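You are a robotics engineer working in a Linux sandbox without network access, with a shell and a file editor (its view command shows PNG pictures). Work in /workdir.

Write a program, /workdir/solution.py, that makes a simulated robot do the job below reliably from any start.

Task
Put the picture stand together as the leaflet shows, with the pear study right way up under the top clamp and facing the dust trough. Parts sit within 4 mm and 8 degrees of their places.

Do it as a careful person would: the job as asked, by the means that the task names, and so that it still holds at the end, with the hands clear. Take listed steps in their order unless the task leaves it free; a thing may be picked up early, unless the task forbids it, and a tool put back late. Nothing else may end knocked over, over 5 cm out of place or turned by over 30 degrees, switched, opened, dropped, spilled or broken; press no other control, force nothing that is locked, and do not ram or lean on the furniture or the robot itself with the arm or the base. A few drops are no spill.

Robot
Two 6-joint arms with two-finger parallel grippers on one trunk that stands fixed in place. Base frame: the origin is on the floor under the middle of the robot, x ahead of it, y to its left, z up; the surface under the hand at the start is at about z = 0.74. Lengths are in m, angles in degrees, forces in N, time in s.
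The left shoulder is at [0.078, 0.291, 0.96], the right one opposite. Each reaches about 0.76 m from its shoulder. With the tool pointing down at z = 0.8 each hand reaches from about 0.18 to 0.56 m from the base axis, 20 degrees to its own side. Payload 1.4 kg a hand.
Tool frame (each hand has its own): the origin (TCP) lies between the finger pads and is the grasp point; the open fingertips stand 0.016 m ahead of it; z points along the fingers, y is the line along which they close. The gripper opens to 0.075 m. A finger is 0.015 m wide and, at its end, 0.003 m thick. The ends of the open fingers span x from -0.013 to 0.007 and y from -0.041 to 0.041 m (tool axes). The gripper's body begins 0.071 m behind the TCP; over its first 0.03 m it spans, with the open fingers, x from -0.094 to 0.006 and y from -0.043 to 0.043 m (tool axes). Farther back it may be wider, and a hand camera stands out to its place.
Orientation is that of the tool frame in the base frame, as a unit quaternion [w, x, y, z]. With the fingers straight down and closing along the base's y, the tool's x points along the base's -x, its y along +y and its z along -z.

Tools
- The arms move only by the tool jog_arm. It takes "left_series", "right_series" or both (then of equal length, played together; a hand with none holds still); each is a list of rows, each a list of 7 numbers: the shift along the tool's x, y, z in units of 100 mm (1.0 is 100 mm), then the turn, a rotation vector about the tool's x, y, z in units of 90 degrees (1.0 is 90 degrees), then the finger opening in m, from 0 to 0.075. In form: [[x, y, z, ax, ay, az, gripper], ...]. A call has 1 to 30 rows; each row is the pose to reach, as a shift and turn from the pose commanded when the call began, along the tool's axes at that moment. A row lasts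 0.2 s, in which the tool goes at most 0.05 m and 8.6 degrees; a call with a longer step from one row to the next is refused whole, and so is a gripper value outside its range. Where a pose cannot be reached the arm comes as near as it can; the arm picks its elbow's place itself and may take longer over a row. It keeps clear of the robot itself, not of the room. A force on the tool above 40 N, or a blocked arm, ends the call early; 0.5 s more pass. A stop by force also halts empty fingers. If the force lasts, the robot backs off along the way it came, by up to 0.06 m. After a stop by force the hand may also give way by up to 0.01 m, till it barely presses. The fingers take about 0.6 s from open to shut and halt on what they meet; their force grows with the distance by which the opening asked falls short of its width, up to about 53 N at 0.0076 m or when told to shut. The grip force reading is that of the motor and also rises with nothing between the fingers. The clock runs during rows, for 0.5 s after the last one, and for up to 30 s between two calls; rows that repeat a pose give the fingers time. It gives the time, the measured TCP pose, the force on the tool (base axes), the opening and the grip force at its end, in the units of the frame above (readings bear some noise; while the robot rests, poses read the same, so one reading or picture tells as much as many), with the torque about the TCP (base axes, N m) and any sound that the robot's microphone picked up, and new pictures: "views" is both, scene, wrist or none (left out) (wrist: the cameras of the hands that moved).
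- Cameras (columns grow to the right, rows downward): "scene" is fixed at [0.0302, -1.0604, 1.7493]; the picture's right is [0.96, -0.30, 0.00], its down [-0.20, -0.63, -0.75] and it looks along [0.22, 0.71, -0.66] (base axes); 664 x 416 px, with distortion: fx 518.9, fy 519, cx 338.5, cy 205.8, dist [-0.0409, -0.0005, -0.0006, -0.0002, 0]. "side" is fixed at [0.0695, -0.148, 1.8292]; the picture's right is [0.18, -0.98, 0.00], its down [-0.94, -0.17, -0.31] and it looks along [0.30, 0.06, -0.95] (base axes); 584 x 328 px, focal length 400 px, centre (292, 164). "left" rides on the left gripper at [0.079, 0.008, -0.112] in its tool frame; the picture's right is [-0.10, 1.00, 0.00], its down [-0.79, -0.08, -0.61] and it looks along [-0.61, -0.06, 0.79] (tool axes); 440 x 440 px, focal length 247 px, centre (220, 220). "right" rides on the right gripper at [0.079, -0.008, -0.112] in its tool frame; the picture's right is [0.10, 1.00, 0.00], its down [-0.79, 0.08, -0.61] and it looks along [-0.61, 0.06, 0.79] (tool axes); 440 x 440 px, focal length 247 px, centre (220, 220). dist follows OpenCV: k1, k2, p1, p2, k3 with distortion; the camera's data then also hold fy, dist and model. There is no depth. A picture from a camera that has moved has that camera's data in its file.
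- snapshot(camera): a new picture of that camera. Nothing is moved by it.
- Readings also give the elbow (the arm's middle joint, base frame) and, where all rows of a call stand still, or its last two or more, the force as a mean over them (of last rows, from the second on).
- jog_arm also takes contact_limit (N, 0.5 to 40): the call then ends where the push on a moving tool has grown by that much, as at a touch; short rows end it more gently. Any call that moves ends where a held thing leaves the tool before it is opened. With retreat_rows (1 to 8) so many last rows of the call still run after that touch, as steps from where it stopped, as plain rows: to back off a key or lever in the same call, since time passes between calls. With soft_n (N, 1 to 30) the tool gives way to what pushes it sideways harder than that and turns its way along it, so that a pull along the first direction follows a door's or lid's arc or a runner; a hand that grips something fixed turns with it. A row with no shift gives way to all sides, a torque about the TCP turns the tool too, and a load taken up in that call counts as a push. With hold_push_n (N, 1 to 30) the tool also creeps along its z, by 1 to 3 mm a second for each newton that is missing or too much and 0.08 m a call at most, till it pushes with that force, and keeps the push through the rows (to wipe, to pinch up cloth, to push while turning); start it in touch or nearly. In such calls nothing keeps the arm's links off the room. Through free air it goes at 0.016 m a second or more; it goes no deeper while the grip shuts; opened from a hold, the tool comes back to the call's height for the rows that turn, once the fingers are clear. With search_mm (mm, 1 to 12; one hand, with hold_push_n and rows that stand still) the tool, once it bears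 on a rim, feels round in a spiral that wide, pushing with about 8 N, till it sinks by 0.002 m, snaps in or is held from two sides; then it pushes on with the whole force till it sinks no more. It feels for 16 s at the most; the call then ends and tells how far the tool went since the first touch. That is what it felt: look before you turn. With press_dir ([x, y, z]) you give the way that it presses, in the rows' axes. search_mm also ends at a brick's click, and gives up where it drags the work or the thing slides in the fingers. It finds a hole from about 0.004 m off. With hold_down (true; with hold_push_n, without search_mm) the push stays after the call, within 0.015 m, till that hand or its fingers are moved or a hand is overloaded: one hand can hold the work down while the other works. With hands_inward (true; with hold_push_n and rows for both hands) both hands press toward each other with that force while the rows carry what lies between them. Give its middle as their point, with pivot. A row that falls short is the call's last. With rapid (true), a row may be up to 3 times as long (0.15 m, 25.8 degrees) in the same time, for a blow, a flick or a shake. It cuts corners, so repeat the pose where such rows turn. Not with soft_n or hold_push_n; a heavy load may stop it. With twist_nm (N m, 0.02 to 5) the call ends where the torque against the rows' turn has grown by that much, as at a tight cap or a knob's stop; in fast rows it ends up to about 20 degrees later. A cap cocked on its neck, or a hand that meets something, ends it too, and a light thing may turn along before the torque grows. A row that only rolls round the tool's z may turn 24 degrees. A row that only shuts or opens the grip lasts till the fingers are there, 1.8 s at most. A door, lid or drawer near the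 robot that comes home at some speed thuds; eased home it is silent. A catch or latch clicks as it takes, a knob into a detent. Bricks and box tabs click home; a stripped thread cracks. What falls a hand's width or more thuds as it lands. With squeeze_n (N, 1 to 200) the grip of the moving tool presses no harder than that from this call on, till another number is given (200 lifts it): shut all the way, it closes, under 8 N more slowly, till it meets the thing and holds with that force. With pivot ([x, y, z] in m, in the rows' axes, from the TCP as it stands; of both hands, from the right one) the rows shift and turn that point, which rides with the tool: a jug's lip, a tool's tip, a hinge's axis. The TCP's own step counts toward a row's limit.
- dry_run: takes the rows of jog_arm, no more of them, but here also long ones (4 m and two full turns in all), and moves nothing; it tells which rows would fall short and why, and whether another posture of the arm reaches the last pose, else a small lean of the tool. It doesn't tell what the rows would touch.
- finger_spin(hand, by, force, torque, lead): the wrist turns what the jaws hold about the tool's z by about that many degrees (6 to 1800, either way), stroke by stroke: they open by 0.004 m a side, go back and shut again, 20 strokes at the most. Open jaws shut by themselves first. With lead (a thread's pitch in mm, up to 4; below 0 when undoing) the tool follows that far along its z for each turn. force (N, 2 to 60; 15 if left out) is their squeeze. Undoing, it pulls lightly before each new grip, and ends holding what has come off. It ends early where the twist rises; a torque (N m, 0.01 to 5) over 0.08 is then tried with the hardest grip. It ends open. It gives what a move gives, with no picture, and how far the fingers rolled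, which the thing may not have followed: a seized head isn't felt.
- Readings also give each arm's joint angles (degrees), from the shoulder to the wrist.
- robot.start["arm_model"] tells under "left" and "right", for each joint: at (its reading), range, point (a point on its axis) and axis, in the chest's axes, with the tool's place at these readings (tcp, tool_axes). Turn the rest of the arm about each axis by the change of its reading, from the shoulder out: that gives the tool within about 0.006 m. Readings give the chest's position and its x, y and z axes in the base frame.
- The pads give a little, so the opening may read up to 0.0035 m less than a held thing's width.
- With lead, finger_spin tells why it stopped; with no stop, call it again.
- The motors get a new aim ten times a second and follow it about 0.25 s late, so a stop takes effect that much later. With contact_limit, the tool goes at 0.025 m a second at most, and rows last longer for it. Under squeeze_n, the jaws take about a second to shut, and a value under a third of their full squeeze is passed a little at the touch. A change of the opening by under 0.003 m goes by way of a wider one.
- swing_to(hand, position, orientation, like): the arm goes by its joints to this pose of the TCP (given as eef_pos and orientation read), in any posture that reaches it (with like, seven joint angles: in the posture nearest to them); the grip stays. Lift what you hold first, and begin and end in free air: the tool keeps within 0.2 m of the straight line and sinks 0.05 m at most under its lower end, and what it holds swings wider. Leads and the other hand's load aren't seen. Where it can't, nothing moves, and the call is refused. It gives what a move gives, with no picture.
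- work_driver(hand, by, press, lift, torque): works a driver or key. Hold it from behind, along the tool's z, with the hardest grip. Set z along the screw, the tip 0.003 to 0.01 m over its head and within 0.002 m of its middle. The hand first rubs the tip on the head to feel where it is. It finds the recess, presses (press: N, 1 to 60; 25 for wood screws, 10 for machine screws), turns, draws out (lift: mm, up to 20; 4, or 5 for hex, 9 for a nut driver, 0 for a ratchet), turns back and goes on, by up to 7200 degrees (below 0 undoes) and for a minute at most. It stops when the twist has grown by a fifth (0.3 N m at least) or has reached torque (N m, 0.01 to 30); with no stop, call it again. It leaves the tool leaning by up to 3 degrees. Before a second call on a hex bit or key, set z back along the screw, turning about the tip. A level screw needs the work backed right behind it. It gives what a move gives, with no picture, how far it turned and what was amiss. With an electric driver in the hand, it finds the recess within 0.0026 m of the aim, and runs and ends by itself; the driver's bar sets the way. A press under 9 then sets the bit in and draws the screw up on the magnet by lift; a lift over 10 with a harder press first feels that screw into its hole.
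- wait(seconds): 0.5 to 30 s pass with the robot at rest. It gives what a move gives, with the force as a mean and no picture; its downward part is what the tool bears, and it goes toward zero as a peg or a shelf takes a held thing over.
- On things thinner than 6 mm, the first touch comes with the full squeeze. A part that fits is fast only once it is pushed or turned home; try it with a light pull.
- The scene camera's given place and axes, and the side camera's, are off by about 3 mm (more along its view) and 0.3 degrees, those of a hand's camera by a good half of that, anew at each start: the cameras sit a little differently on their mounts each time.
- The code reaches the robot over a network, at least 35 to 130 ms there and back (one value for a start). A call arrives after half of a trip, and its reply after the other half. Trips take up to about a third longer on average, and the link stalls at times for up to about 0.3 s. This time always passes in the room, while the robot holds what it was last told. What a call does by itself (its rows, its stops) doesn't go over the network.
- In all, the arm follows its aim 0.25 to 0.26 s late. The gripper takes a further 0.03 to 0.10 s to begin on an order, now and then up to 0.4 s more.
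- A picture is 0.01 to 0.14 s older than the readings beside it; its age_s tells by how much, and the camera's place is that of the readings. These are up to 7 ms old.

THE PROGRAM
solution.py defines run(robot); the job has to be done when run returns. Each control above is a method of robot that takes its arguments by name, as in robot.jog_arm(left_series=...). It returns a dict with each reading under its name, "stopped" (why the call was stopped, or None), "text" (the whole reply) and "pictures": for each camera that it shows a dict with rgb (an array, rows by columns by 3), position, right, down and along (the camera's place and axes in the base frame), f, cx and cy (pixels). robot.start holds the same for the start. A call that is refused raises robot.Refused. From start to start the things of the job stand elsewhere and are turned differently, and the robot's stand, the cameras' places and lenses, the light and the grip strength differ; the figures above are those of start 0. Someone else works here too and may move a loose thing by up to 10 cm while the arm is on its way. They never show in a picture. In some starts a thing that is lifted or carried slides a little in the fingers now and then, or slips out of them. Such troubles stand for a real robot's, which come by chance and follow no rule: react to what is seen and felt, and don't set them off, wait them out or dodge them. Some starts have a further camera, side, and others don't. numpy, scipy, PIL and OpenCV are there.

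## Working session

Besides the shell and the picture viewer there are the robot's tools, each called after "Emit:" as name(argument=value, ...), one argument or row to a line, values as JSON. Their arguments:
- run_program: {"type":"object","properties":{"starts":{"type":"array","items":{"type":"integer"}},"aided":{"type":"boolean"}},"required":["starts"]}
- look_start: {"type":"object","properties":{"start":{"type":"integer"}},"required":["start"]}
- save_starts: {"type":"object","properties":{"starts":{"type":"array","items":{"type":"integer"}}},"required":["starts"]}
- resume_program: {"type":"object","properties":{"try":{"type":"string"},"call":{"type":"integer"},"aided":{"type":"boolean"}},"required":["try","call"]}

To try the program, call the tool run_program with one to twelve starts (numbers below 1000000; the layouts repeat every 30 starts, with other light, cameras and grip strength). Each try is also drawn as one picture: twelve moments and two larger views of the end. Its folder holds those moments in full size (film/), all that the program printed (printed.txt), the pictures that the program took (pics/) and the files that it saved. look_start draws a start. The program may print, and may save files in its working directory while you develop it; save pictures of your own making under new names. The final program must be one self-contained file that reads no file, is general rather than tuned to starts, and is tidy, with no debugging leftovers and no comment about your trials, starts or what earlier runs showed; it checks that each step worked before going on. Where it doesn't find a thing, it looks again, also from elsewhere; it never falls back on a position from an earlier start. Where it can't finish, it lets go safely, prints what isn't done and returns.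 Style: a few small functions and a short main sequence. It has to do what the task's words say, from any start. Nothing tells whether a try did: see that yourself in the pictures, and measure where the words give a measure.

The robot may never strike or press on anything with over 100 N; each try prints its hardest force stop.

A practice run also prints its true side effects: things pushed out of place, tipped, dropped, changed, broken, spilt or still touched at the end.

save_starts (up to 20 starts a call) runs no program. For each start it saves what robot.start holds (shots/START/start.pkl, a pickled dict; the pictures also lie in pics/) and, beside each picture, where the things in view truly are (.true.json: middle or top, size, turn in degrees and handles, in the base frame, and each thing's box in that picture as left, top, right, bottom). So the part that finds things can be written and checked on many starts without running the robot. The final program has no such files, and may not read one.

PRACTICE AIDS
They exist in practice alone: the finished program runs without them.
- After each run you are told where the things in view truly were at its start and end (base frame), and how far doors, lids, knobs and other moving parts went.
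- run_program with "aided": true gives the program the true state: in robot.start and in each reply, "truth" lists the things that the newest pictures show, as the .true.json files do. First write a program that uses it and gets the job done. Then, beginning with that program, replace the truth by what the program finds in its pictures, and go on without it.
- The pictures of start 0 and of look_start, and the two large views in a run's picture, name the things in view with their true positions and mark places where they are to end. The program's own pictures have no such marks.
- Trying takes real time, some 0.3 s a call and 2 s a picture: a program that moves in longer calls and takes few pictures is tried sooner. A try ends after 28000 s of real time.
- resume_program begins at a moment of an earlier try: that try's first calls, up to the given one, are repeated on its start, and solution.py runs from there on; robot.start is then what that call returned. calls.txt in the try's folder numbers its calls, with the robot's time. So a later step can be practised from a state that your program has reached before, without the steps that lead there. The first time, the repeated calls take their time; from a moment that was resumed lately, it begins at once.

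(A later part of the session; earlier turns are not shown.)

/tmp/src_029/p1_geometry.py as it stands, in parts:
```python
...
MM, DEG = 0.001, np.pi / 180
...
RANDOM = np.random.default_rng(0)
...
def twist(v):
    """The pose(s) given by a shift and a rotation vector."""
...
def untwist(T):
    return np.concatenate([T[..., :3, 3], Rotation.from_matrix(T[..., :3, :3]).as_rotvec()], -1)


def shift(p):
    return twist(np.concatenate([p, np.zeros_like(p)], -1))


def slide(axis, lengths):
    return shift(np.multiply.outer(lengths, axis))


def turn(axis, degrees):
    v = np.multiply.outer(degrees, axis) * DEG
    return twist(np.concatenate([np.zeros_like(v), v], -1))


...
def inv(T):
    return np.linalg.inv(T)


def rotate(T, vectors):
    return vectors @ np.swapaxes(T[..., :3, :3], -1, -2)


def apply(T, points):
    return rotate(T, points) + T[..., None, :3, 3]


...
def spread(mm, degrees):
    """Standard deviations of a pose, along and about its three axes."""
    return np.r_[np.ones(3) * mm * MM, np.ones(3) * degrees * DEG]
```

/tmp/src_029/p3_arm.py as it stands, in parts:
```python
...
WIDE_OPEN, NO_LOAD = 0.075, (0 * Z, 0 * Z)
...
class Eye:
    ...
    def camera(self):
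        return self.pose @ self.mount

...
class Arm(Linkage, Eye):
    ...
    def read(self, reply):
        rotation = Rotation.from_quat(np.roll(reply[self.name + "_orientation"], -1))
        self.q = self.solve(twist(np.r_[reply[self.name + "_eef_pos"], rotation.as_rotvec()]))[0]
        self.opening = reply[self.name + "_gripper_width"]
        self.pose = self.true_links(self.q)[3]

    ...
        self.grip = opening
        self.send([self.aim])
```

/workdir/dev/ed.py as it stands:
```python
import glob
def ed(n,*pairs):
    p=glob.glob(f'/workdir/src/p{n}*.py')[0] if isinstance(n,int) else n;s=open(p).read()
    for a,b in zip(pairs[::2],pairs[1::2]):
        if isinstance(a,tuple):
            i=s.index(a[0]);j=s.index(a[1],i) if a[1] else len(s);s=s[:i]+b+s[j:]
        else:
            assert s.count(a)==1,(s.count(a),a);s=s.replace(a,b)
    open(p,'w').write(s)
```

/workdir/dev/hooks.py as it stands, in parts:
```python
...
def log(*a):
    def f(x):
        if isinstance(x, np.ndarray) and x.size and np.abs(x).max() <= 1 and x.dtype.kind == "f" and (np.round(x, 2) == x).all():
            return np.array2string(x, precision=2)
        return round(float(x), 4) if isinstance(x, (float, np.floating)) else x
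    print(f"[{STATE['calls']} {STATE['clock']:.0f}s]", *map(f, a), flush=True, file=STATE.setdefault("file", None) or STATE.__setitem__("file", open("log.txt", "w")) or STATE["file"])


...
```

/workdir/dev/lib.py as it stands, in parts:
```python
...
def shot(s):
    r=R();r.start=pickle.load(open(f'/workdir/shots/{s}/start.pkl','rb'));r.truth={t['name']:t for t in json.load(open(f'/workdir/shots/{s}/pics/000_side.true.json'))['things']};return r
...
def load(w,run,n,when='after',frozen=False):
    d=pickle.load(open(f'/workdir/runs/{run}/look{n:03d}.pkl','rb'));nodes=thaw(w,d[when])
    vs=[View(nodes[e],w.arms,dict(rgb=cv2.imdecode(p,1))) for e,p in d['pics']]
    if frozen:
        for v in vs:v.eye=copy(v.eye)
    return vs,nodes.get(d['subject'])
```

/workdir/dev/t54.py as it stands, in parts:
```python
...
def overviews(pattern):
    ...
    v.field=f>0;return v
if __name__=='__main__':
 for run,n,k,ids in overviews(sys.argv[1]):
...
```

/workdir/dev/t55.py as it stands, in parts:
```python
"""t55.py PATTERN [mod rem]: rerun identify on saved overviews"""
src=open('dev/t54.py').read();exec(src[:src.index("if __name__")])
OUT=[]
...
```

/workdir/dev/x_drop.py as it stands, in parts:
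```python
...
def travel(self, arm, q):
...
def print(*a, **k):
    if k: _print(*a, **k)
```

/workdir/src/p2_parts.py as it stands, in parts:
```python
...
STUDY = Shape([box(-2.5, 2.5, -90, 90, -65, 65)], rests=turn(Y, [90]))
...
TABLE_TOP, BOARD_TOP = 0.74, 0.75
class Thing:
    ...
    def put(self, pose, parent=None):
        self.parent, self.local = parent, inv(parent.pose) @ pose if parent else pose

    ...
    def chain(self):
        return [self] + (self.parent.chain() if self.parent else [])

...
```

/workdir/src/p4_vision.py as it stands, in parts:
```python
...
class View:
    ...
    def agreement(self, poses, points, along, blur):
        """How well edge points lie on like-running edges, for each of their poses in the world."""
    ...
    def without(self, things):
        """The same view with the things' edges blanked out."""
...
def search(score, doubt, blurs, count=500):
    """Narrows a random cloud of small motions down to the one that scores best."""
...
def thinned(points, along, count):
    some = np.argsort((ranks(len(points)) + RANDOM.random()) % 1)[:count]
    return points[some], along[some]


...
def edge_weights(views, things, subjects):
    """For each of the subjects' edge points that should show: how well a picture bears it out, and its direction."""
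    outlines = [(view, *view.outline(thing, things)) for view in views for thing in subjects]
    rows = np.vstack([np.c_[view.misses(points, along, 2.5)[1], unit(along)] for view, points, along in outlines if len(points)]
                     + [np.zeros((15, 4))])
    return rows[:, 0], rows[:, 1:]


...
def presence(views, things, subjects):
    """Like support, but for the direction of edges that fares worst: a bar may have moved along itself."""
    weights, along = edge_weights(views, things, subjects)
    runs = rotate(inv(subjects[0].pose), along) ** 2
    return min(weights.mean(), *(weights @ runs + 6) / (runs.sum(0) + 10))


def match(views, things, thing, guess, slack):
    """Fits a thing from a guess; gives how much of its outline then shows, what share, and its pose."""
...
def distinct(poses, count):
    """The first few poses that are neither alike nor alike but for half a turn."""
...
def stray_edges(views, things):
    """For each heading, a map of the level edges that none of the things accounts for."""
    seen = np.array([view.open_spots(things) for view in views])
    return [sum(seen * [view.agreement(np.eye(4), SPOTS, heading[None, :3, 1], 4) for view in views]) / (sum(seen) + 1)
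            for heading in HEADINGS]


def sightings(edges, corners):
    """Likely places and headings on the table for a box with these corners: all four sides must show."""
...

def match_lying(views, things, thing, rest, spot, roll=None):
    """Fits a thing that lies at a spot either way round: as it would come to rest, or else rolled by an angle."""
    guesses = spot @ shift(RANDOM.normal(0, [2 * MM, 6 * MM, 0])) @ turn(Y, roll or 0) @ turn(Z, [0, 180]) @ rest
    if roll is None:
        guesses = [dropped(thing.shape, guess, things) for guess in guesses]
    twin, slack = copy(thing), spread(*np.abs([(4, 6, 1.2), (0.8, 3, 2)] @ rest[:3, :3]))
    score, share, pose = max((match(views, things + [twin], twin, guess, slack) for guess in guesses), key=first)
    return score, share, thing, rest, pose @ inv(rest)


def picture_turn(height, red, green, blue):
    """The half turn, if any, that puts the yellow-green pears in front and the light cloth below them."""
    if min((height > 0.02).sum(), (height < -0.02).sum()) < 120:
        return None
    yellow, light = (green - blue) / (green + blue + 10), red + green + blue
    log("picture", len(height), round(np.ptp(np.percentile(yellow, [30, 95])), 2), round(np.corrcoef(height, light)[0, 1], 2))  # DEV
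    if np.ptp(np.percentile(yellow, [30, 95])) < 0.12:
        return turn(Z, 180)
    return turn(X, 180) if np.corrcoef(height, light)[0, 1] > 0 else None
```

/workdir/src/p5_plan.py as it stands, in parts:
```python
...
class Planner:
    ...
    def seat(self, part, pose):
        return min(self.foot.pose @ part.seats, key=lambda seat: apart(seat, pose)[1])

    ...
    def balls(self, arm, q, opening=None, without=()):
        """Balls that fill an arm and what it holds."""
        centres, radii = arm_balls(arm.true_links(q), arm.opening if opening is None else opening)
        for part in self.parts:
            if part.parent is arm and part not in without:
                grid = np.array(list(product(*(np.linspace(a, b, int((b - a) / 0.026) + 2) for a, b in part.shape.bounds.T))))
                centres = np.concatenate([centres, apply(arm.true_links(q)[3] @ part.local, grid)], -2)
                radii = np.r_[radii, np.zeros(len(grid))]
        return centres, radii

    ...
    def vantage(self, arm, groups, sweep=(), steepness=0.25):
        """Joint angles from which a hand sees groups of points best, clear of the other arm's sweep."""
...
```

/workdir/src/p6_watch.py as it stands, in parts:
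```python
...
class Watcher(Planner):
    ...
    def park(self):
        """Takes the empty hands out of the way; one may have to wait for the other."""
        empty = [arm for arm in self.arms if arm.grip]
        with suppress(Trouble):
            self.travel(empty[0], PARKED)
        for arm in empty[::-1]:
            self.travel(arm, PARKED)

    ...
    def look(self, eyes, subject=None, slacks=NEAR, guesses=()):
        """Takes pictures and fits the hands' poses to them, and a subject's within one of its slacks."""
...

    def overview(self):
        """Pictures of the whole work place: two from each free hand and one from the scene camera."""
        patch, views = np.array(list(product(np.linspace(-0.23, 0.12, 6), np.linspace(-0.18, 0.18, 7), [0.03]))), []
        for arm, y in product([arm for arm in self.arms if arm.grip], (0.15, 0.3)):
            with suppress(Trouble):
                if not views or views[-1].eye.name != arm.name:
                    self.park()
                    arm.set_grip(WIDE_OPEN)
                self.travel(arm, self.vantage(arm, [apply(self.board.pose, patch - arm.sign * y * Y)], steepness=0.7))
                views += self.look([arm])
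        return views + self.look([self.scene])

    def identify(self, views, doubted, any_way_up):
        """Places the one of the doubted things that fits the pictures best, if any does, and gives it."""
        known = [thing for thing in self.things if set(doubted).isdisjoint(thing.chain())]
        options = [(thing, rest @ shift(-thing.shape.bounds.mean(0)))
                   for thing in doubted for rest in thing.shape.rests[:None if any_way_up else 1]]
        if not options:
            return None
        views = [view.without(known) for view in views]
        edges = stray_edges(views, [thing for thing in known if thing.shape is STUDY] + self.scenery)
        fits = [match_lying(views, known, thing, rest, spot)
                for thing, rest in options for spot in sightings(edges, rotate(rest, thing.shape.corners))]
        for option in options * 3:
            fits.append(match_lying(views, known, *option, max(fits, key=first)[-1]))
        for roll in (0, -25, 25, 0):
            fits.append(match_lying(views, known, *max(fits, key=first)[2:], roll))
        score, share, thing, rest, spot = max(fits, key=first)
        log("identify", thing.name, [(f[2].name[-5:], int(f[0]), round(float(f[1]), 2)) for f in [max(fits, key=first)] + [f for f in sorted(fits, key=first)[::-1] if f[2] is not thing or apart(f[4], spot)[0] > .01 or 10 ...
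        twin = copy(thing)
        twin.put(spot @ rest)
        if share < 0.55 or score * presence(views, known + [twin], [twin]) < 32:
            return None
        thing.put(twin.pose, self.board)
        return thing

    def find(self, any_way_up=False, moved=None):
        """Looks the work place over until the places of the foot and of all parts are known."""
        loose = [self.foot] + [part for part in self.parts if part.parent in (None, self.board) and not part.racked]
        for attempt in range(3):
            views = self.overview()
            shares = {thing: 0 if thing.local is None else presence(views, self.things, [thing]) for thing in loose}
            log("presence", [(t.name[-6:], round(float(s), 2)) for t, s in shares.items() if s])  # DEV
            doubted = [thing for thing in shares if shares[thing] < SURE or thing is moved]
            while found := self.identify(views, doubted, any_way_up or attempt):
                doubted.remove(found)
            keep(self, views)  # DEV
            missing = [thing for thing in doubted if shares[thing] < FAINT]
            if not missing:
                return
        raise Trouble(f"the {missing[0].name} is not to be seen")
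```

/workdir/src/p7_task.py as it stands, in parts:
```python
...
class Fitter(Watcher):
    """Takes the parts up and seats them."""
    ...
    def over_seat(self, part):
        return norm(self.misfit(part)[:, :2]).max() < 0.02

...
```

```bash
cd /workdir; for s in 60 61 62 63 64 65 66 67; do echo "## $s"; grep -E "dropping|TROUBLE|identify|approach.*lean|dragged|seated|True$" runs/033_start$s/log.txt | grep -v FORCED | sed -E 's/ z\[.*x\[[^]]*\]//; s/, \([^)]*\)\]/]/; s/ [0-9]+s\]//; s/ +/ /g; s/\.[0-9]( |\])/\1/g; s/upright//g; s/identify/id/; s/TROUBLE/T/' | cut -c1-80 | awk '{k=$2$3$4; if(k!=p)print; p=k}' | head -22 | tr '\n' ';'; echo; done
```

```text
## 60
[36 id ledge [('ledge', 334, 0.79)] [249 178 757 -0 -19 1];[36 id dust trough [('rough', 229, 0.78)] [ 296 -458 760 0 -0 36];[36 id top clamp [('clamp', 189, 0.88)] [405 108 767 -0 1 -0];[36 approach 2 right pad[0, 0, 55] lean 0;[68 dropping at [ 453 -239 864];[93 T in recover the right  has slid far in the fingers;[143 seated 1 0 [-0 -0 0 -0 -0 -0] foot [20 0 -1 -0 0 -0];[143 approach 2 left pad[0, 0, 55] lean 0;[177 dropping at [503 140 823];[228 id left  [('right', 20, 0.67)] [674 267 752 68 -60 -50];[288 T in recover the left  is not to be seen;[288 approach 2 left pad[0, 0, 25] lean 0;[303 T the left  is not where it should be;[347 id left  [('right', 57, 0.76)] [512 219 760 53 87 72];[407 T in recover the left  is not to be seen;[407 approach 3 left pad[0, 0, 85] lean 0;[422 T the left  is not where it should be;[472 id left  [('right', 28, 0.7)] [664 265 750 68 -59 -51];[536 T in recover the left  is not to be seen;[536 approach 2 right pad[0, 0, 85] lean 0;[551 T the left  is not where it should be;[599 id left  [('right', 30, 0.73)] [511 219 760 55 86 73];
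## 61
[36 id dust trough [('rough', 203, 0.73)] [ 338 -352 759 1 -0 -166];[36 id ledge [('ledge', 184, 0.79)] [ 298 3 756 17 -1 -175];[36 id top clamp [('clamp', 120, 0.86)] [472 214 764 -22 -21 -89];[36 approach 2 right pad[0, 0, 25] lean 0;[70 dropping at [570 64 834];[91 T in recover the right  has slid far in the fingers;[137 seated 1 0.92 [ 0 -0 0 -0 0 -0] foot [19 0 -0 -0 -0 -0];[137 approach 2 left pad[0, 0, 55] lean 0;[171 dropping at [522 -24 890];[226 id left  [('right', 118, 0.81)] [681 61 758 79 -50 -50];[226 approach 32 right pad[0, 5, 145] lean 0;[239 T the left  is not where it should be;[281 id left  [('right', 88, 0.85)] [673 56 757 79 -50 -49];[281 approach 5 left pad[0, 0, 178] lean 0;[281 drag left pad[-9, 12, 200] -18 [45 0 0] [ 2 -1 -36 -4 4 30] True;[306 dragged [45 -0 0] [ 6 -6 11];[346 id left  [('right', 108, 0.8)] [528 -11 759 59 86 90];[346 approach 22 right pad[0, 5, 25] lean 0;[461 seated 1 0.92 [ 0 0 0 -0 -0 0] foot [20 -0 -1 -0 0 0];
## 62
[32 id dust trough [('rough', 282, 0.75)] [ 436 -431 761 -4 0 167];[32 id ledge [('ledge', 214, 0.79)] [332 30 766 -0 -22 4];[32 id top clamp [('clamp', 156, 0.86)] [468 61 767 -0 2 0];[32 approach 2 right pad[0, 0, 55] lean 0;[66 dropping at [ 519 -282 862];[113 id right  [('right', 22, 0.54)] [193 114 740 89 13 -13];[143 id dust trough [('rough', 257, 0.76)] [ 436 -433 761 1 -1 168];[143 id right  [('right', 83, 0.67)] [ 195 -363 735 -14 -119 -120];[143 T no hand can take the right ;[187 id right  [('right', 11, 0.57)] [388 600 751 47 -80 -47];[219 approach 16 right pad[0, 0, 85] lean 0;[236 T the right  is not where it should be;[278 id right  [('right', 39, 0.65)] [191 -92 746 92 17 -14];[336 T no hand can take the right ;[384 id right  [('right', 71, 0.7)] [ 195 -150 740 91 4 -4];[384 T no hand can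 take the right ;[384 T GAVEUP too many troubles;[384 approach 2 left pad[0, 0, 55] lean 0;[416 dropping at [576 119 831];[463 id dust trough [('rough', 211, 0.75)] [ 436 -431 761 -4 0 167];[463 id left  [('right', 0, 0.46)] [254 633 779 21 -20 83];[527 T in recover the left  is not to be seen;
## 63
[34 id ledge [('ledge', 217, 0.71)] [376 225 766 2 -4 -19];[34 id dust trough [('rough', 225, 0.73)] [ 384 -335 760 0 -0 60];[34 id top clamp [('clamp', 134, 0.85)] [ 491 243 767 -13 -0 -174];[34 approach 2 right pad[0, 0, 85] lean 0;[68 dropping at [578 71 860];[121 id top clamp [('clamp', 155, 0.88)] [ 491 243 766 -14 -1 -174];[121 id right  [('right', 52, 0.67)] [ 184 -202 738 -21 -116 -115];[189 T in recover the right  is not to be seen;[189 approach 4 right pad[0, 0, 85] lean 0;[204 T the right  is not where it should be;[250 id right  [('right', 23, 0.52)] [ 186 -185 744 93 2 -2];[316 T in recover the right  is not to be seen;[316 approach 3 right pad[0, 0, 85] lean 0;[331 T the right  is not where it should be;[379 id right  [('right', -20, 0.2)] [493 338 782 90 -25 27];[445 id dust trough [('rough', 225, 0.77)] [ 384 -336 760 0 0 60];[445 id right  [('right', -11, 0.23)] [ 188 -195 770 -0 -0 -89];[445 T in recover the right  is not to be seen;[445 approach 5 right pad[0, 0, 178] lean 0;[458 T the right  is not where it should be;[508 id right  [('right', -35, 0.27)] [ 527 -436 781 -0 -126 -126];[572 T in recover the right  is not to be seen;
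## 64
[36 id top clamp [('clamp', 174, 0.86)] [408 62 767 -0 0 -0];[36 id ledge [('ledge', 174, 0.7)] [271 21 763 -3 -8 19];[36 id dust trough [('rough', 118, 0.65)] [ 270 -443 759 1 0 172];[36 approach 2 right pad[0, 0, 55] lean 0;[68 dropping at [ 504 -169 934];[119 id right  [('right', -2, 0.4)] [ 155 495 748 1 -127 -126];[183 T in recover the right  is not to be seen;[183 approach 2 right pad[0, 0, 55] lean 0;[198 T the right  is not where it should be;[244 id right  [('right', -15, 0.37)] [ 467 -513 781 -0 126 127];[304 T in recover the right  is not to be seen;[304 approach 3 right pad[0, 0, 115] lean 0;[317 T the right  is not where it should be;[357 id right  [('right', -5, 0.42)] [ 468 -369 781 89 1 -0];[411 id dust trough [('rough', 139, 0.67)] [ 270 -443 760 -2 0 173];[411 id right  [('right', -8, 0.39)] [ 151 -446 770 -1 -3 -89];[411 T in recover the right  is not to be seen;[411 approach 4 right pad[0, 0, 85] lean 0;[432 T the fingers missed the right ;[482 id right  [('right', -29, 0.19)] [ 468 -538 781 -0 -126 -126];[548 T in recover the right  is not to be seen;[548 approach 4 right pad[0, 0, 25] lean 0;
## 65
[36 id ledge [('ledge', 264, 0.76)] [288 164 764 -3 2 29];[36 id top clamp [('clamp', 232, 0.86)] [450 254 766 12 -0 169];[36 id dust trough [('rough', 215, 0.7)] [ 301 -225 760 -1 0 -179];[36 approach 2 right pad[0, 0, 55] lean 0;[75 dropping at [ 477 -159 867];[118 id right  [('right', 8, 0.49)] [ 472 -437 779 -28 111 111];[178 id dust trough [('rough', 183, 0.7)] [ 301 -225 760 0 -0 1];[178 id right  [('right', -29, 0.19)] [488 27 805 -5 -33 -14];[178 T in recover the right  is not to be seen;[178 approach 3 right pad[0, 0, 85] lean 0;[193 T the right  is not where it should be;[241 id right  [('right', -11, 0.41)] [ 479 -294 780 90 1 -2];[307 T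 in recover the right  is not to be seen;[307 approach 3 left pad[0, 0, 115] lean 0;[322 T the right  is not where it should be;[368 id right  [('right', -12, 0.41)] [ 471 -293 779 88 -21 22];[436 T in recover the right  is not to be seen;[436 approach 4 right pad[0, 0, 55] lean 0;[461 T the fingers missed the right ;[507 id right  [('right', -36, 0.25)] [ 485 -293 781 90 1 -7];[539 approach 25 right pad[0, 5, 178] lean -6;[625 seated 1 0.89 [ 0 -0 -0 -0 -0 0] foot [19 0 -1 -0 0 0];
## 66
[36 id ledge [('ledge', 269, 0.8)] [ 324 45 764 21 -3 -170];[36 id top clamp [('clamp', 233, 0.86)] [462 112 768 -0 0 0];[36 id dust trough [('rough', 218, 0.72)] [ 327 -355 759 1 -0 -176];[36 approach 2 right pad[0, 0, 85] lean 0;[68 dropping at [ 512 -226 865];[121 id right  [('right', 25, 0.53)] [ 189 -7 748 -16 -118 -118];[187 T in recover the right  is not to be seen;[187 approach 3 right pad[0, 0, 25] lean 0;[202 T the right  is not where it should be;[250 id right  [('right', -82, 0.07)] [329 -30 788 -47 108 106];[314 approach 8 right pad[0, 0, 178] lean 0;[427 seated 1 0.86 [-0 -0 0 -0 -0 0] foot [20 0 -0 -0 -0 -0];[427 approach 2 left pad[0, 0, 55] lean 0;[461 dropping at [589 123 879];[484 T in recover the left  has slid far in the fingers;[534 seated 1 0.85 [ 0 0 -0 0 -0 0] foot [19 0 -0 -0 0 -0];
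## 67
[38 id ledge [('ledge', 236, 0.78)] [359 110 765 0 -1 0];[38 id top clamp [('clamp', 202, 0.85)] [459 110 767 -0 1 0];[38 id dust trough [('rough', 171, 0.68)] [ 351 -417 761 -0 4 -9];[38 approach 2 right pad[0, 0, 55] lean 0;[70 dropping at [598 -75 904];[121 id right  [('right', 6, 0.49)] [186 542 749 90 4 -5];[149 id dust trough [('rough', 163, 0.66)] [ 350 -418 760 -4 1 170];[149 id right  [('right', 46, 0.58)] [ 188 -362 747 89 8 -7];[179 id dust trough [('rough', 164, 0.66)] [ 350 -418 760 -4 1 170];[179 id right  [('right', 30, 0.61)] [ 189 187 749 -25 -113 -112];[179 T in recover the right  is not to be seen;[179 approach 3 right pad[0, 0, 85] lean 0;[196 T the right  is not where it should be;[244 id right  [('right', 40, 0.58)] [ 189 -446 748 89 11 -11];[308 T in recover the right  is not to be seen;[308 approach 3 right pad[0, 0, 115] lean 0;[321 T the right  is not where it should be;[363 id right  [('right', 23, 0.53)] [ 188 -277 748 -13 -120 -119];[429 T in recover the right  is not to be seen;[429 approach 4 right pad[0, 0, 55] lean 0;[444 T the right  is not where it should be;[490 id right  [('right', 12, 0.57)] [183 591 749 89 3 -2];
```

```bash
cd /workdir; for r in 018_start21 022_start36 022_start53 024_start46 029_start70; do grep -E "approach|plan_pick|plan_handover|STOPPED|in hand" runs/$r/log.txt | grep -B2 STOPPED | cut -c1-110; done; ./py - <<'E'
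import pickle,numpy as np
np.set_printoptions(precision=1,suppress=True,linewidth=200)
for r,c in (('022_start36',639),('022_start53',270),('024_start46',396),('029_start70',294)):
    print(r,[(m[0],m[5]) for m in pickle.load(open(f'runs/{r}/moves.pkl','rb')) if c-5<m[0]<c+4])
E
```

```text
[109 222s] in hand [-4.2 -0.1  1.1  0.0 -0.4 -0.0] 0.0173
[117 230s] plan_pick ledge [(16.7, 'left', 'pad[0, 0, 7] z[0.0, -0.0, -1.0] x[0.0, -1.0, 0.0]'), (9.3, 'right'
[137 274s] STOPPED stopped in row 7 (right hand): the held thing left the tool; the commanded pose is now the 
--
[190 378s] in hand [ 0.7 -1.1  0.3  0.2 -0.6 -0.5] 0.0495
[191 385s] plan_handover ledge 6.3 pad[0, 95, 2] z[0.0, -0.87, -0.5] x[-0.0, 0.5, -0.87]
[192 389s] STOPPED stopped in row 14 (right hand): the held thing left the tool; the commanded pose is now the
[597 784s] in hand [-1.2  1.8 -0.0  0.1  0.1 -0.2] 0.0045
[610 795s] plan_pick top clamp [(6.2, 'left', 'pad[0, 35, 12] z[0.0, -0.87, -0.5] x[-0.0, 0.5, -0.87]')]
[639 841s] STOPPED stopped in row 8 (left hand): the held thing left the tool; the commanded pose is now the m
[264 366s] in hand [ 0.1 -0.4  1.2 -0.1  0.4 -0.1] 0.0495
[268 378s] plan_handover ledge 9.4 pad[20, -35, 0] z[1.0, -0.0, 0.0] x[0.0, 1.0, -0.0]
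[270 386s] STOPPED stopped in row 15 (left hand): the held thing left the tool; the commanded pose is now the 
[352 493s] approach 4.2 right pad[0, 0, 43] z[-0.0, 0.26, -0.97] x[0.0, -0.97, -0.26]
[390 542s] in hand [ 0.7  0.8 -1.8  0.2  0.9 -0.0] 0.0043
[396 560s] STOPPED stopped in row 16 (right hand): the held thing left the tool; the commanded pose is now the
[257 380s] approach 5.0 left pad[0, 95, 7] z[0.0, -0.87, -0.5] x[-0.0, 0.5, -0.87] lean 0
[288 436s] in hand [-1.3 -0.7  1.5  0.4  1.2  0.3] 0.0497
[294 450s] STOPPED stopped in row 11 (left hand): the held thing left the tool; the commanded pose is now the 
022_start36 [(635, 0.0493), (637, 0.0493), (639, 0.0), (641, 0.0)]
022_start53 [(268, 0.0353), (270, 0.0001), (272, 0.0001)]
024_start46 [(394, 0.0352), (396, 0.0), (398, 0.0352)]
029_start70 [(292, 0.0749), (294, 0.0), (296, 0.0)]
```

```bash
cd /workdir; for s in 63 64 65 66; do grep -E "identify.*upright" runs/033_start$s/log.txt | sed -E 's/, \([^)]*\)\]/]/; s/ [0-9]+s\]//; s/ +/ /g; s/\.[0-9]( |\])/\1/g; s/upright//g; s/identify//' | awk -F, '$2>45' | cut -c1-80| tr '\n' ';'; echo; done; ./py - <<'E'
import cv2,glob,numpy as np,re
ims=[]
for s,c in ((60,228),(62,463),(64,119),(65,118),(66,121)):
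    n=[int(re.search(r'look (\d+)',l)[1]) for l in open(f'runs/033_start{s}/log.txt') if l.startswith(f'[{c} ') and ' look ' in l][-1]
    ims.append(cv2.imread(f'runs/033_start{s}/look{n:03d}.jpg')[:620,:3520])
cv2.imwrite('pics/a.png',cv2.resize(np.vstack(ims),None,fx=.42,fy=.42,interpolation=cv2.INTER_AREA))
E
```

```text
[121  right  [('right', 52, 0.67)] [ 184 -202 738 -21 -116 -115];[189  right  [('right', 49, 0.67)] [ 188 -474 743 88 17 -16];[411  right  [('right', 49, 0.62)] [ 185 -0 750 -3 -125 -125];
[650  left  [('right', 93, 0.86)] [319 164 790 78 53 54];
[539  right  [('right', 84, 0.84)] [605 28 751 88 -6 -20];[740  left  [('right', 89, 0.85)] [697 259 750 77 -46 -50];
[155  right  [('right', 46, 0.68)] [ 191 240 750 -22 -115 -114];[314  right  [('right', 132, 0.82)] [ 650 -162 759 65 -27 -61];
```

View /workdir/pics/a.png

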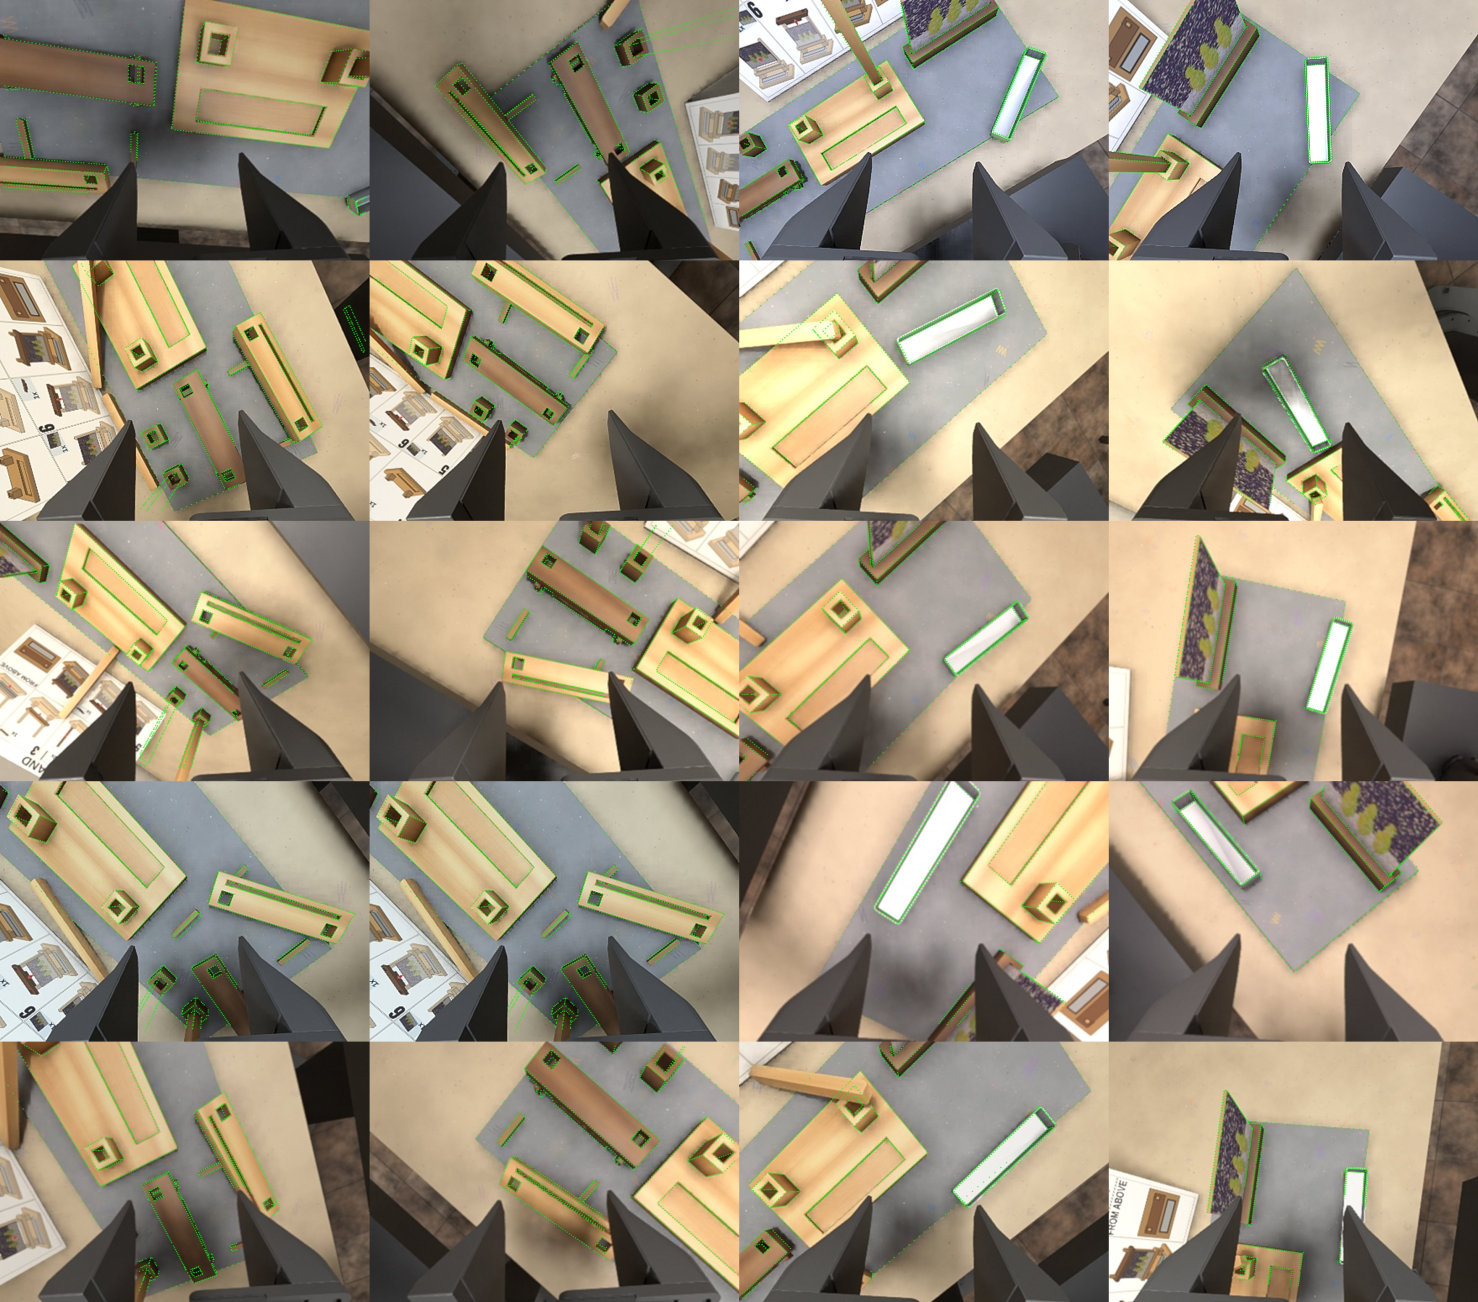

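```bash
cd /workdir; cat > dev/t59.py <<'E'
src=open('dev/t54.py').read();exec(src[:src.index("if __name__")])
def tumbled(views, shape, place, count=60000):
    poses = twist(RANDOM.normal(0, spread((80, 80, 0), (20, 20, 0)), (count, 6))) @ turn(Z, RANDOM.uniform(0, 360, count))
    poses = poses @ RANDOM.choice(shape.rests, count) @ shift(-shape.bounds.mean(0))
    poses = shift(place * (X + Y)) @ slide(Z, RANDOM.uniform(TABLE_TOP, BOARD_TOP + 0.01, count) - apply(poses, shape.corners)[..., 2].min(1)) @ poses
    for blur in (10, 8, 6, 6, 4, 4, 4, 2, 2):
        edges = thinned(shape.points, shape.along, 500 // blur)
        merit = np.hstack([sum(view.agreement(some, *edges, blur).mean(-1) for view in views) for some in np.array_split(poses, 10)])
        best = poses[np.argsort(-merit)[:30 * blur]]
        poses = np.repeat(best, 20, 0) @ twist(RANDOM.normal(0, spread(0.3 + 8 * np.ptp(shape.bounds, axis=0), 1.2 - 4 * np.ptp(shape.bounds, axis=0)), (len(best) * 20, 6)) * blur * RANDOM.random((len(best) * 20, 1)))
    return distinct(best, 3)
if __name__=='__main__':
 for s in sys.argv[1:]:
  L=open(f'runs/033_start{s}/log.txt').read();cnt={}
  for run,n,k,ids in overviews(f'033_start{s}'):
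    if not any('upright' in i[0] for i in ids):continue
    d=re.findall(r'dropping at \[(.*)\]',L[:L.index(f' look {n} ')])[-1];cnt[d]=cnt.get(d,0)+1
    if cnt[d]>3:continue
    w=Fitter(shot(int(s)%30));V=[]
    for j in range(n-k,n):V+=load(w,run,j,frozen=True)[0]
    p=[t for t in w.parts[:2] if t.name in [i[0] for i in ids]][0];p.local=None;known=w.things;V=[v.without(known) for v in V];t=time.time()
    sc,sh,pose=max((match(V,known+[p],p,g,spread((3,3,8),(2,2,10))) for g in tumbled(V,p.shape,np.array(d.split(),float)*MM)),key=first);p.put(pose,w.board)
    print(s,n,int(sc),'%.2f %.2f'%(sh,presence(V,known+[p],[p])),(apply(pose,np.array([[0,0,.08]]))[0]/MM).round(),pose[:3,2],'%ds'%(time.time()-t),flush=True)
E
(./py dev/t59.py 60 62 63 67 > /tmp/a & ./py dev/t59.py 61 64 65 66 > /tmp/b; wait); sort -n -s /tmp/a /tmp/b
```

```text
60 22 43 0.57 0.41 [ 600. -121.  742.] [ 0.21 -0.94 -0.28] 2s
60 28 7 0.49 0.35 [173. 259. 805.] [-0.11  0.98 -0.17] 2s
60 34 23 0.55 0.52 [ 588. -137.  756.] [ 0.54 -0.56 -0.63] 2s
61 22 119 0.83 0.56 [601.  23. 759.] [ 0.9   0.43 -0.01] 2s
61 29 13 0.51 0.51 [604.  17. 754.] [-0.91 -0.42 -0.  ] 2s
61 36 104 0.85 0.63 [601.  22. 759.] [ 0.9   0.43 -0.  ] 2s
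62 14 -2 0.44 0.32 [ 643. -201.  773.] [ 0.5  -0.62 -0.6 ] 2s
62 20 32 0.55 0.35 [ 661. -181.  716.] [ 0.18 -0.88 -0.43] 2s
62 26 9 0.49 0.39 [ 565. -214.  808.] [-0.65 -0.44  0.62] 2s
62 65 -14 0.38 0.38 [ 609. -176.  737.] [ 0.63  0.71 -0.31] 2s
62 71 17 0.57 0.43 [609. -44. 795.] [-0.48  0.56  0.68] 2s
62 77 -5 0.29 0.29 [ 601. -220.  722.] [ 0.63  0.58 -0.52] 2s
63 14 15 0.53 0.31 [ 683. -152.  733.] [ 0.43  0.83 -0.36] 2s
63 20 -31 0.37 0.26 [ 691. -133.  722.] [ 0.48  0.72 -0.5 ] 2s
63 26 7 0.47 0.30 [ 677. -149.  742.] [ 0.45  0.83 -0.34] 3s
64 14 8 0.47 0.42 [ 642. -267.  748.] [ 0.06  0.98 -0.21] 2s
64 20 101 0.79 0.63 [ 607. -164.  820.] [0.8  0.   0.59] 2s
64 26 123 0.80 0.66 [ 610. -163.  822.] [0.81 0.   0.59] 2s
64 92 32 0.61 0.54 [394. 138. 769.] [-0.94  0.35 -0.02] 2s
65 15 57 0.65 0.24 [555. -26. 818.] [ 0.59  0.05 -0.8 ] 3s
65 21 183 0.85 0.55 [581. -48. 757.] [ 0.32  0.95 -0.08] 2s
65 27 37 0.55 0.29 [630. -91. 706.] [ 0.3  -0.79 -0.53] 2s
65 91 9 0.48 0.33 [637. -86. 734.] [ 0.43  0.78 -0.45] 2s
65 97 -16 0.41 0.22 [626. -40. 728.] [ 0.49  0.73 -0.47] 3s
66 14 7 0.47 0.43 [ 626. -189.  748.] [ 0.78  0.32 -0.53] 3s
66 20 61 0.62 0.41 [699. -49. 750.] [ 0.07 -0.97 -0.23] 2s
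66 26 16 0.51 0.42 [ 593. -187.  791.] [ 0.79  0.3  -0.53] 3s
67 14 -32 0.34 0.26 [ 664. -304.  737.] [ 0.16  0.86 -0.49] 2s
67 20 111 0.62 0.50 [ 660. -175.  739.] [ 0.22 -0.95 -0.21] 2s
67 26 -6 0.43 0.39 [ 669. -217.  729.] [ 0.29 -0.9  -0.33] 3s
67 99 53 0.55 0.45 [ 655. -213.  745.] [-0.04  1.   -0.02] 3s
67 105 1 0.45 0.30 [ 649. -201.  755.] [ 0.06  0.98 -0.2 ] 2s
```

```bash
cd /workdir/dev; ../py - <<'E'
from ed import ed
ed('/workdir/dev/t59.py',("def tumbled","if __name__=='__main__':\n for"),'''def tumbled(views, shape, place):
    """The likeliest pose of a shape that has fallen near a place and may lean on anything."""
    sizes, count = np.ptp(shape.bounds, axis=0), 8000
    poses = twist(RANDOM.normal(np.r_[place, 0 * Z], spread((30, 30, 0), (20, 20, 0)), (count, 6)))
    poses = poses @ turn(Z, RANDOM.uniform(0, 360, count)) @ RANDOM.choice(shape.rests, count) @ shift(-shape.bounds.mean(0))
    for blur in (10, 8, 6, 4, 4, 2, 2):
        lowest = apply(poses, shape.corners)[..., 2].min(1)
        poses = slide(Z, np.clip(lowest, TABLE_TOP, BOARD_TOP) - lowest) @ poses
        edges = thinned(shape.points, shape.along, 400 // blur)
        best = poses[np.argsort(-sum(view.agreement(poses, *edges, blur).mean(-1) for view in views))[:10 * blur]]
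        steps = RANDOM.normal(0, blur * spread(0.3 + 12 * sizes, 0.3 + 12 * sizes), (15, len(best), 6))
        poses = np.vstack(best @ twist(steps * np.linspace(0, 1, 15)[:, None, None]))
    return best[0]
''',"for g in tumbled(V,p.shape,np.array(d.split(),float)*MM))","for g in [tumbled(V,p.shape,c) for c in RANDOM.normal(np.array(d.split(),float)*MM,.07,(25,3))])")
E
cd ..; (./py dev/t59.py 60 62 63 67 > /tmp/a & ./py dev/t59.py 61 64 65 66 > /tmp/b; wait); sort -n -s /tmp/a /tmp/b
```

```text
60 22 37 0.55 0.30 [ 579. -126.  767.] [-0.11  0.98  0.16] 8s
60 28 27 0.54 0.44 [ 582. -175.  767.] [-0.06 -1.    0.05] 8s
60 34 31 0.53 0.47 [ 574. -104.  772.] [ 0.17 -0.96 -0.24] 8s
61 22 129 0.86 0.64 [601.  23. 759.] [ 0.9   0.43 -0.01] 9s
61 29 85 0.84 0.70 [602.  22. 757.] [ 0.91  0.42 -0.02] 9s
61 36 116 0.86 0.65 [601.  23. 759.] [ 0.9   0.43 -0.  ] 9s
62 14 122 0.82 0.31 [ 565. -218.  797.] [ 0.58  0.73 -0.36] 9s
62 20 37 0.56 0.46 [ 577. -201.  799.] [ 0.61  0.69 -0.4 ] 9s
62 26 40 0.60 0.51 [ 584. -202.  788.] [-0.56 -0.78  0.29] 10s
62 65 47 0.67 0.61 [635.  12. 758.] [ 0.03 -1.   -0.02] 9s
62 71 50 0.67 0.61 [637.  11. 754.] [-0.01  1.    0.01] 8s
62 77 48 0.70 0.51 [ 578. -203.  789.] [-0.52 -0.82  0.23] 9s
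63 14 14 0.52 0.45 [ 632. -193.  785.] [-0.37 -0.88  0.3 ] 8s
63 20 45 0.55 0.41 [ 675. -100.  750.] [-0.09 -0.99 -0.06] 10s
63 26 41 0.55 0.30 [665. -95. 764.] [-0.11 -0.99 -0.03] 9s
64 14 74 0.64 0.48 [623. -56. 747.] [ 0.1 -1.  -0. ] 9s
64 20 108 0.81 0.71 [ 609. -164.  822.] [-0.8 -0.  -0.6] 9s
64 26 123 0.80 0.66 [ 610. -164.  822.] [0.81 0.   0.59] 10s
64 92 34 0.56 0.48 [597. -38. 777.] [ 0.27 -0.93 -0.23] 10s
65 15 78 0.66 0.33 [550. -44. 824.] [-0.57 -0.31  0.76] 10s
65 21 184 0.85 0.61 [581. -48. 756.] [-0.3  -0.95  0.06] 11s
65 27 158 0.84 0.54 [582. -47. 756.] [-0.3  -0.95  0.06] 10s
65 91 43 0.58 0.43 [ 600. -136.  772.] [-0.02 -1.   -0.05] 6s
65 97 87 0.84 0.62 [627. 222. 755.] [ 0.89  0.46 -0.06] 9s
66 14 109 0.83 0.67 [ 586. -202.  793.] [ 0.78  0.49 -0.39] 9s
66 20 99 0.80 0.62 [ 587. -202.  792.] [-0.78 -0.49  0.38] 9s
66 26 89 0.79 0.45 [ 587. -203.  791.] [ 0.78  0.5  -0.38] 9s
67 14 5 0.50 0.50 [679. -33. 853.] [ 0.11 -0.26  0.96] 8s
67 20 127 0.69 0.51 [ 655. -177.  746.] [ 0.08 -1.   -0.04] 10s
67 26 80 0.81 0.60 [662. -49. 838.] [0.59 0.26 0.77] 9s
67 99 99 0.83 0.61 [527.  39. 858.] [0. 0. 1.] 9s
67 105 85 0.83 0.76 [527.  39. 863.] [ 0.01 -0.    1.  ] 8s
```

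```bash
cd /workdir/dev; ../py - <<'E'
from ed import ed
s=open('/workdir/dev/t59.py').read();tum=s[s.index('def tumbled'):s.index("if __name__=='__main__':\n for")]
ed(4,"def picture_turn(",tum+"\n\ndef picture_turn(",
("def match_lying(","def tumbled"),'''def match_loose(views, things, thing, guesses):
    """Fits a loose thing from the best of some guesses, without placing it."""
    twin, slack = copy(thing), spread(*np.abs(guesses[0][2, :3]) * [[-3.8], [-0.5]] + [[5], [2.5]])
    score, share, pose = max((match(views, things + [twin], twin, guess, slack) for guess in guesses), key=first)
    twin.put(pose)
    return score, share, presence(views, things + [twin], [twin]), thing, pose


''') if 0 else ed(4,"def picture_turn(",tum+"\n\ndef picture_turn(")
ed(6,("    def overview(","    def find("),'''    def overview(self, place=None):
        """Pictures of one place or of the whole work place: two from each free hand and one from the scene camera."""
        patch, views = np.array(list(product(np.linspace(-0.18, 0.18, 6), np.linspace(-0.18, 0.18, 7), [0.03]))), []
        for arm, y in product([arm for arm in self.arms if arm.grip], (0.15, 0.3)):
            with suppress(Trouble):
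                if not views or views[-1].eye.name != arm.name:
                    self.park()
                    arm.set_grip(WIDE_OPEN)
                if place is None:
                    points = apply(self.board.pose, patch - 0.05 * X - arm.sign * y * Y)
                else:
                    points = 0.7 * patch + RANDOM.normal(place, [0.04, 0.04, 0])
                self.travel(arm, self.vantage(arm, [points], steepness=0.7))
                views += self.look([arm])
        return views + self.look([self.scene])

    def accept(self, views, known, thing, pose):
        """Places a thing if the pictures bear the pose out; plain shapes are easily mimicked and must show well."""
        twin = copy(thing)
        twin.put(pose)
        weights = edge_weights(views, known + [twin], [twin])[0]
        evidence = (weights - 0.45).sum() * presence(views, known + [twin], [twin])
        log("identify", thing.name, [("", int((weights - 0.45).sum()), round(float(weights.mean()), 2)), int(evidence)], untwist(pose) / spread(1, 1))  # DEV
        if evidence < 32 or weights.mean() < (0.55 if len(thing.shape.boxes) > 1 else 0.72):
            return None
        thing.put(pose, self.board)
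        return thing

    def identify(self, views, doubted, any_way_up):
        """Places the one of the doubted things that fits the pictures best, if any does, and gives it."""
        known = [thing for thing in self.things if set(doubted).isdisjoint(thing.chain())]
        options = [(thing, rest @ shift(-thing.shape.bounds.mean(0)))
                   for thing in doubted for rest in thing.shape.rests[:None if any_way_up else 1]]
        views = [view.without(known) for view in views]
        edges = stray_edges(views, [thing for thing in known if thing.shape is STUDY] + self.scenery)
        fits = [match_lying(views, known, thing, rest, spot)
                for thing, rest in options for spot in sightings(edges, rotate(rest, thing.shape.corners))]
        for option in options * 3:
            fits.append(match_lying(views, known, *option, max(fits, key=first)[-1]))
        for roll in (0, -25, 25, 0):
            fits.append(match_lying(views, known, *max(fits, key=first)[1:], roll))
        _, thing, rest, spot = max(fits, key=first)
        return self.accept(views, known, thing, spot @ rest)

    def seek(self, part):
        """Looks for a part around where it was lost; it may lie or lean anyhow, or be in its seat."""
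        known, middle = self.things, shift(part.shape.bounds.mean(0))
        views = [view.without(known) for view in self.overview(part.lost_at)]
        spots = [tumbled(views, part.shape, place) @ middle for place in RANDOM.normal(part.lost_at, 0.07, (25, 3))]
        fits = [match_lying(views, known, part, inv(middle), spot, 0) for spot in spots + [self.foot.pose @ part.seats[0] @ middle]]
        for axis in (X, Y, X, Y):
            fits.append(match_lying(views, known, part, inv(middle), max(fits, key=first)[-1] @ turn(axis, 180), 0))
        if self.accept(views, known, part, max(fits, key=first)[-1] @ inv(middle)) and self.over_seat(part):
            part.put(part.pose, self.foot)

''',
"def find(self, any_way_up=False, moved=None):","def find(self):"," or thing is moved]","]",
"            views = self.overview()\n","            for part in self.parts:\n                if part.local is None and part.lost_at is not None:\n                    self.seek(part)\n            views = self.overview()\n",
"while found := self.identify(views, doubted, any_way_up or attempt):","while doubted and (found := self.identify(views, doubted, any_way_up=attempt > 0)):")
ed(4,"    score, share, pose = max((match(views, things + [twin]","    score, _, pose = max((match(views, things + [twin]","    return score, share, thing, rest, pose @ inv(rest)","    return score, thing, rest, pose @ inv(rest)")
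E
grep -n "source\|any_way_up\|over_seat" ../src/*.py
```

```text
../src/p5_plan.py:23:        self.weight, self.slant, self.grasp, self.source = weight, np.r_[0 * Z, slant, 0] * DEG, None, None
../src/p6_watch.py:127:    def identify(self, views, doubted, any_way_up):
../src/p6_watch.py:131:                   for thing in doubted for rest in thing.shape.rests[:None if any_way_up else 1]]
../src/p6_watch.py:151:        if self.accept(views, known, part, max(fits, key=first)[-1] @ inv(middle)) and self.over_seat(part):
../src/p6_watch.py:165:            while doubted and (found := self.identify(views, doubted, any_way_up=attempt > 0)):
../src/p7_task.py:96:        self.find(any_way_up=True, moved=part)
../src/p7_task.py:104:        part.source = part.pose
../src/p7_task.py:122:    def over_seat(self, part):
../src/p7_task.py:224:            part.put(part.source, self.board)
../src/p7_task.py:225:            self.find(any_way_up=True)
../src/p7_task.py:247:                elif self.over_seat(part):
../src/p7_task.py:249:        if fallen and self.over_seat(part):
../src/p7_task.py:253:            part.put(part.source, self.board)
../src/p7_task.py:257:        self.find(any_way_up=fallen)
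```

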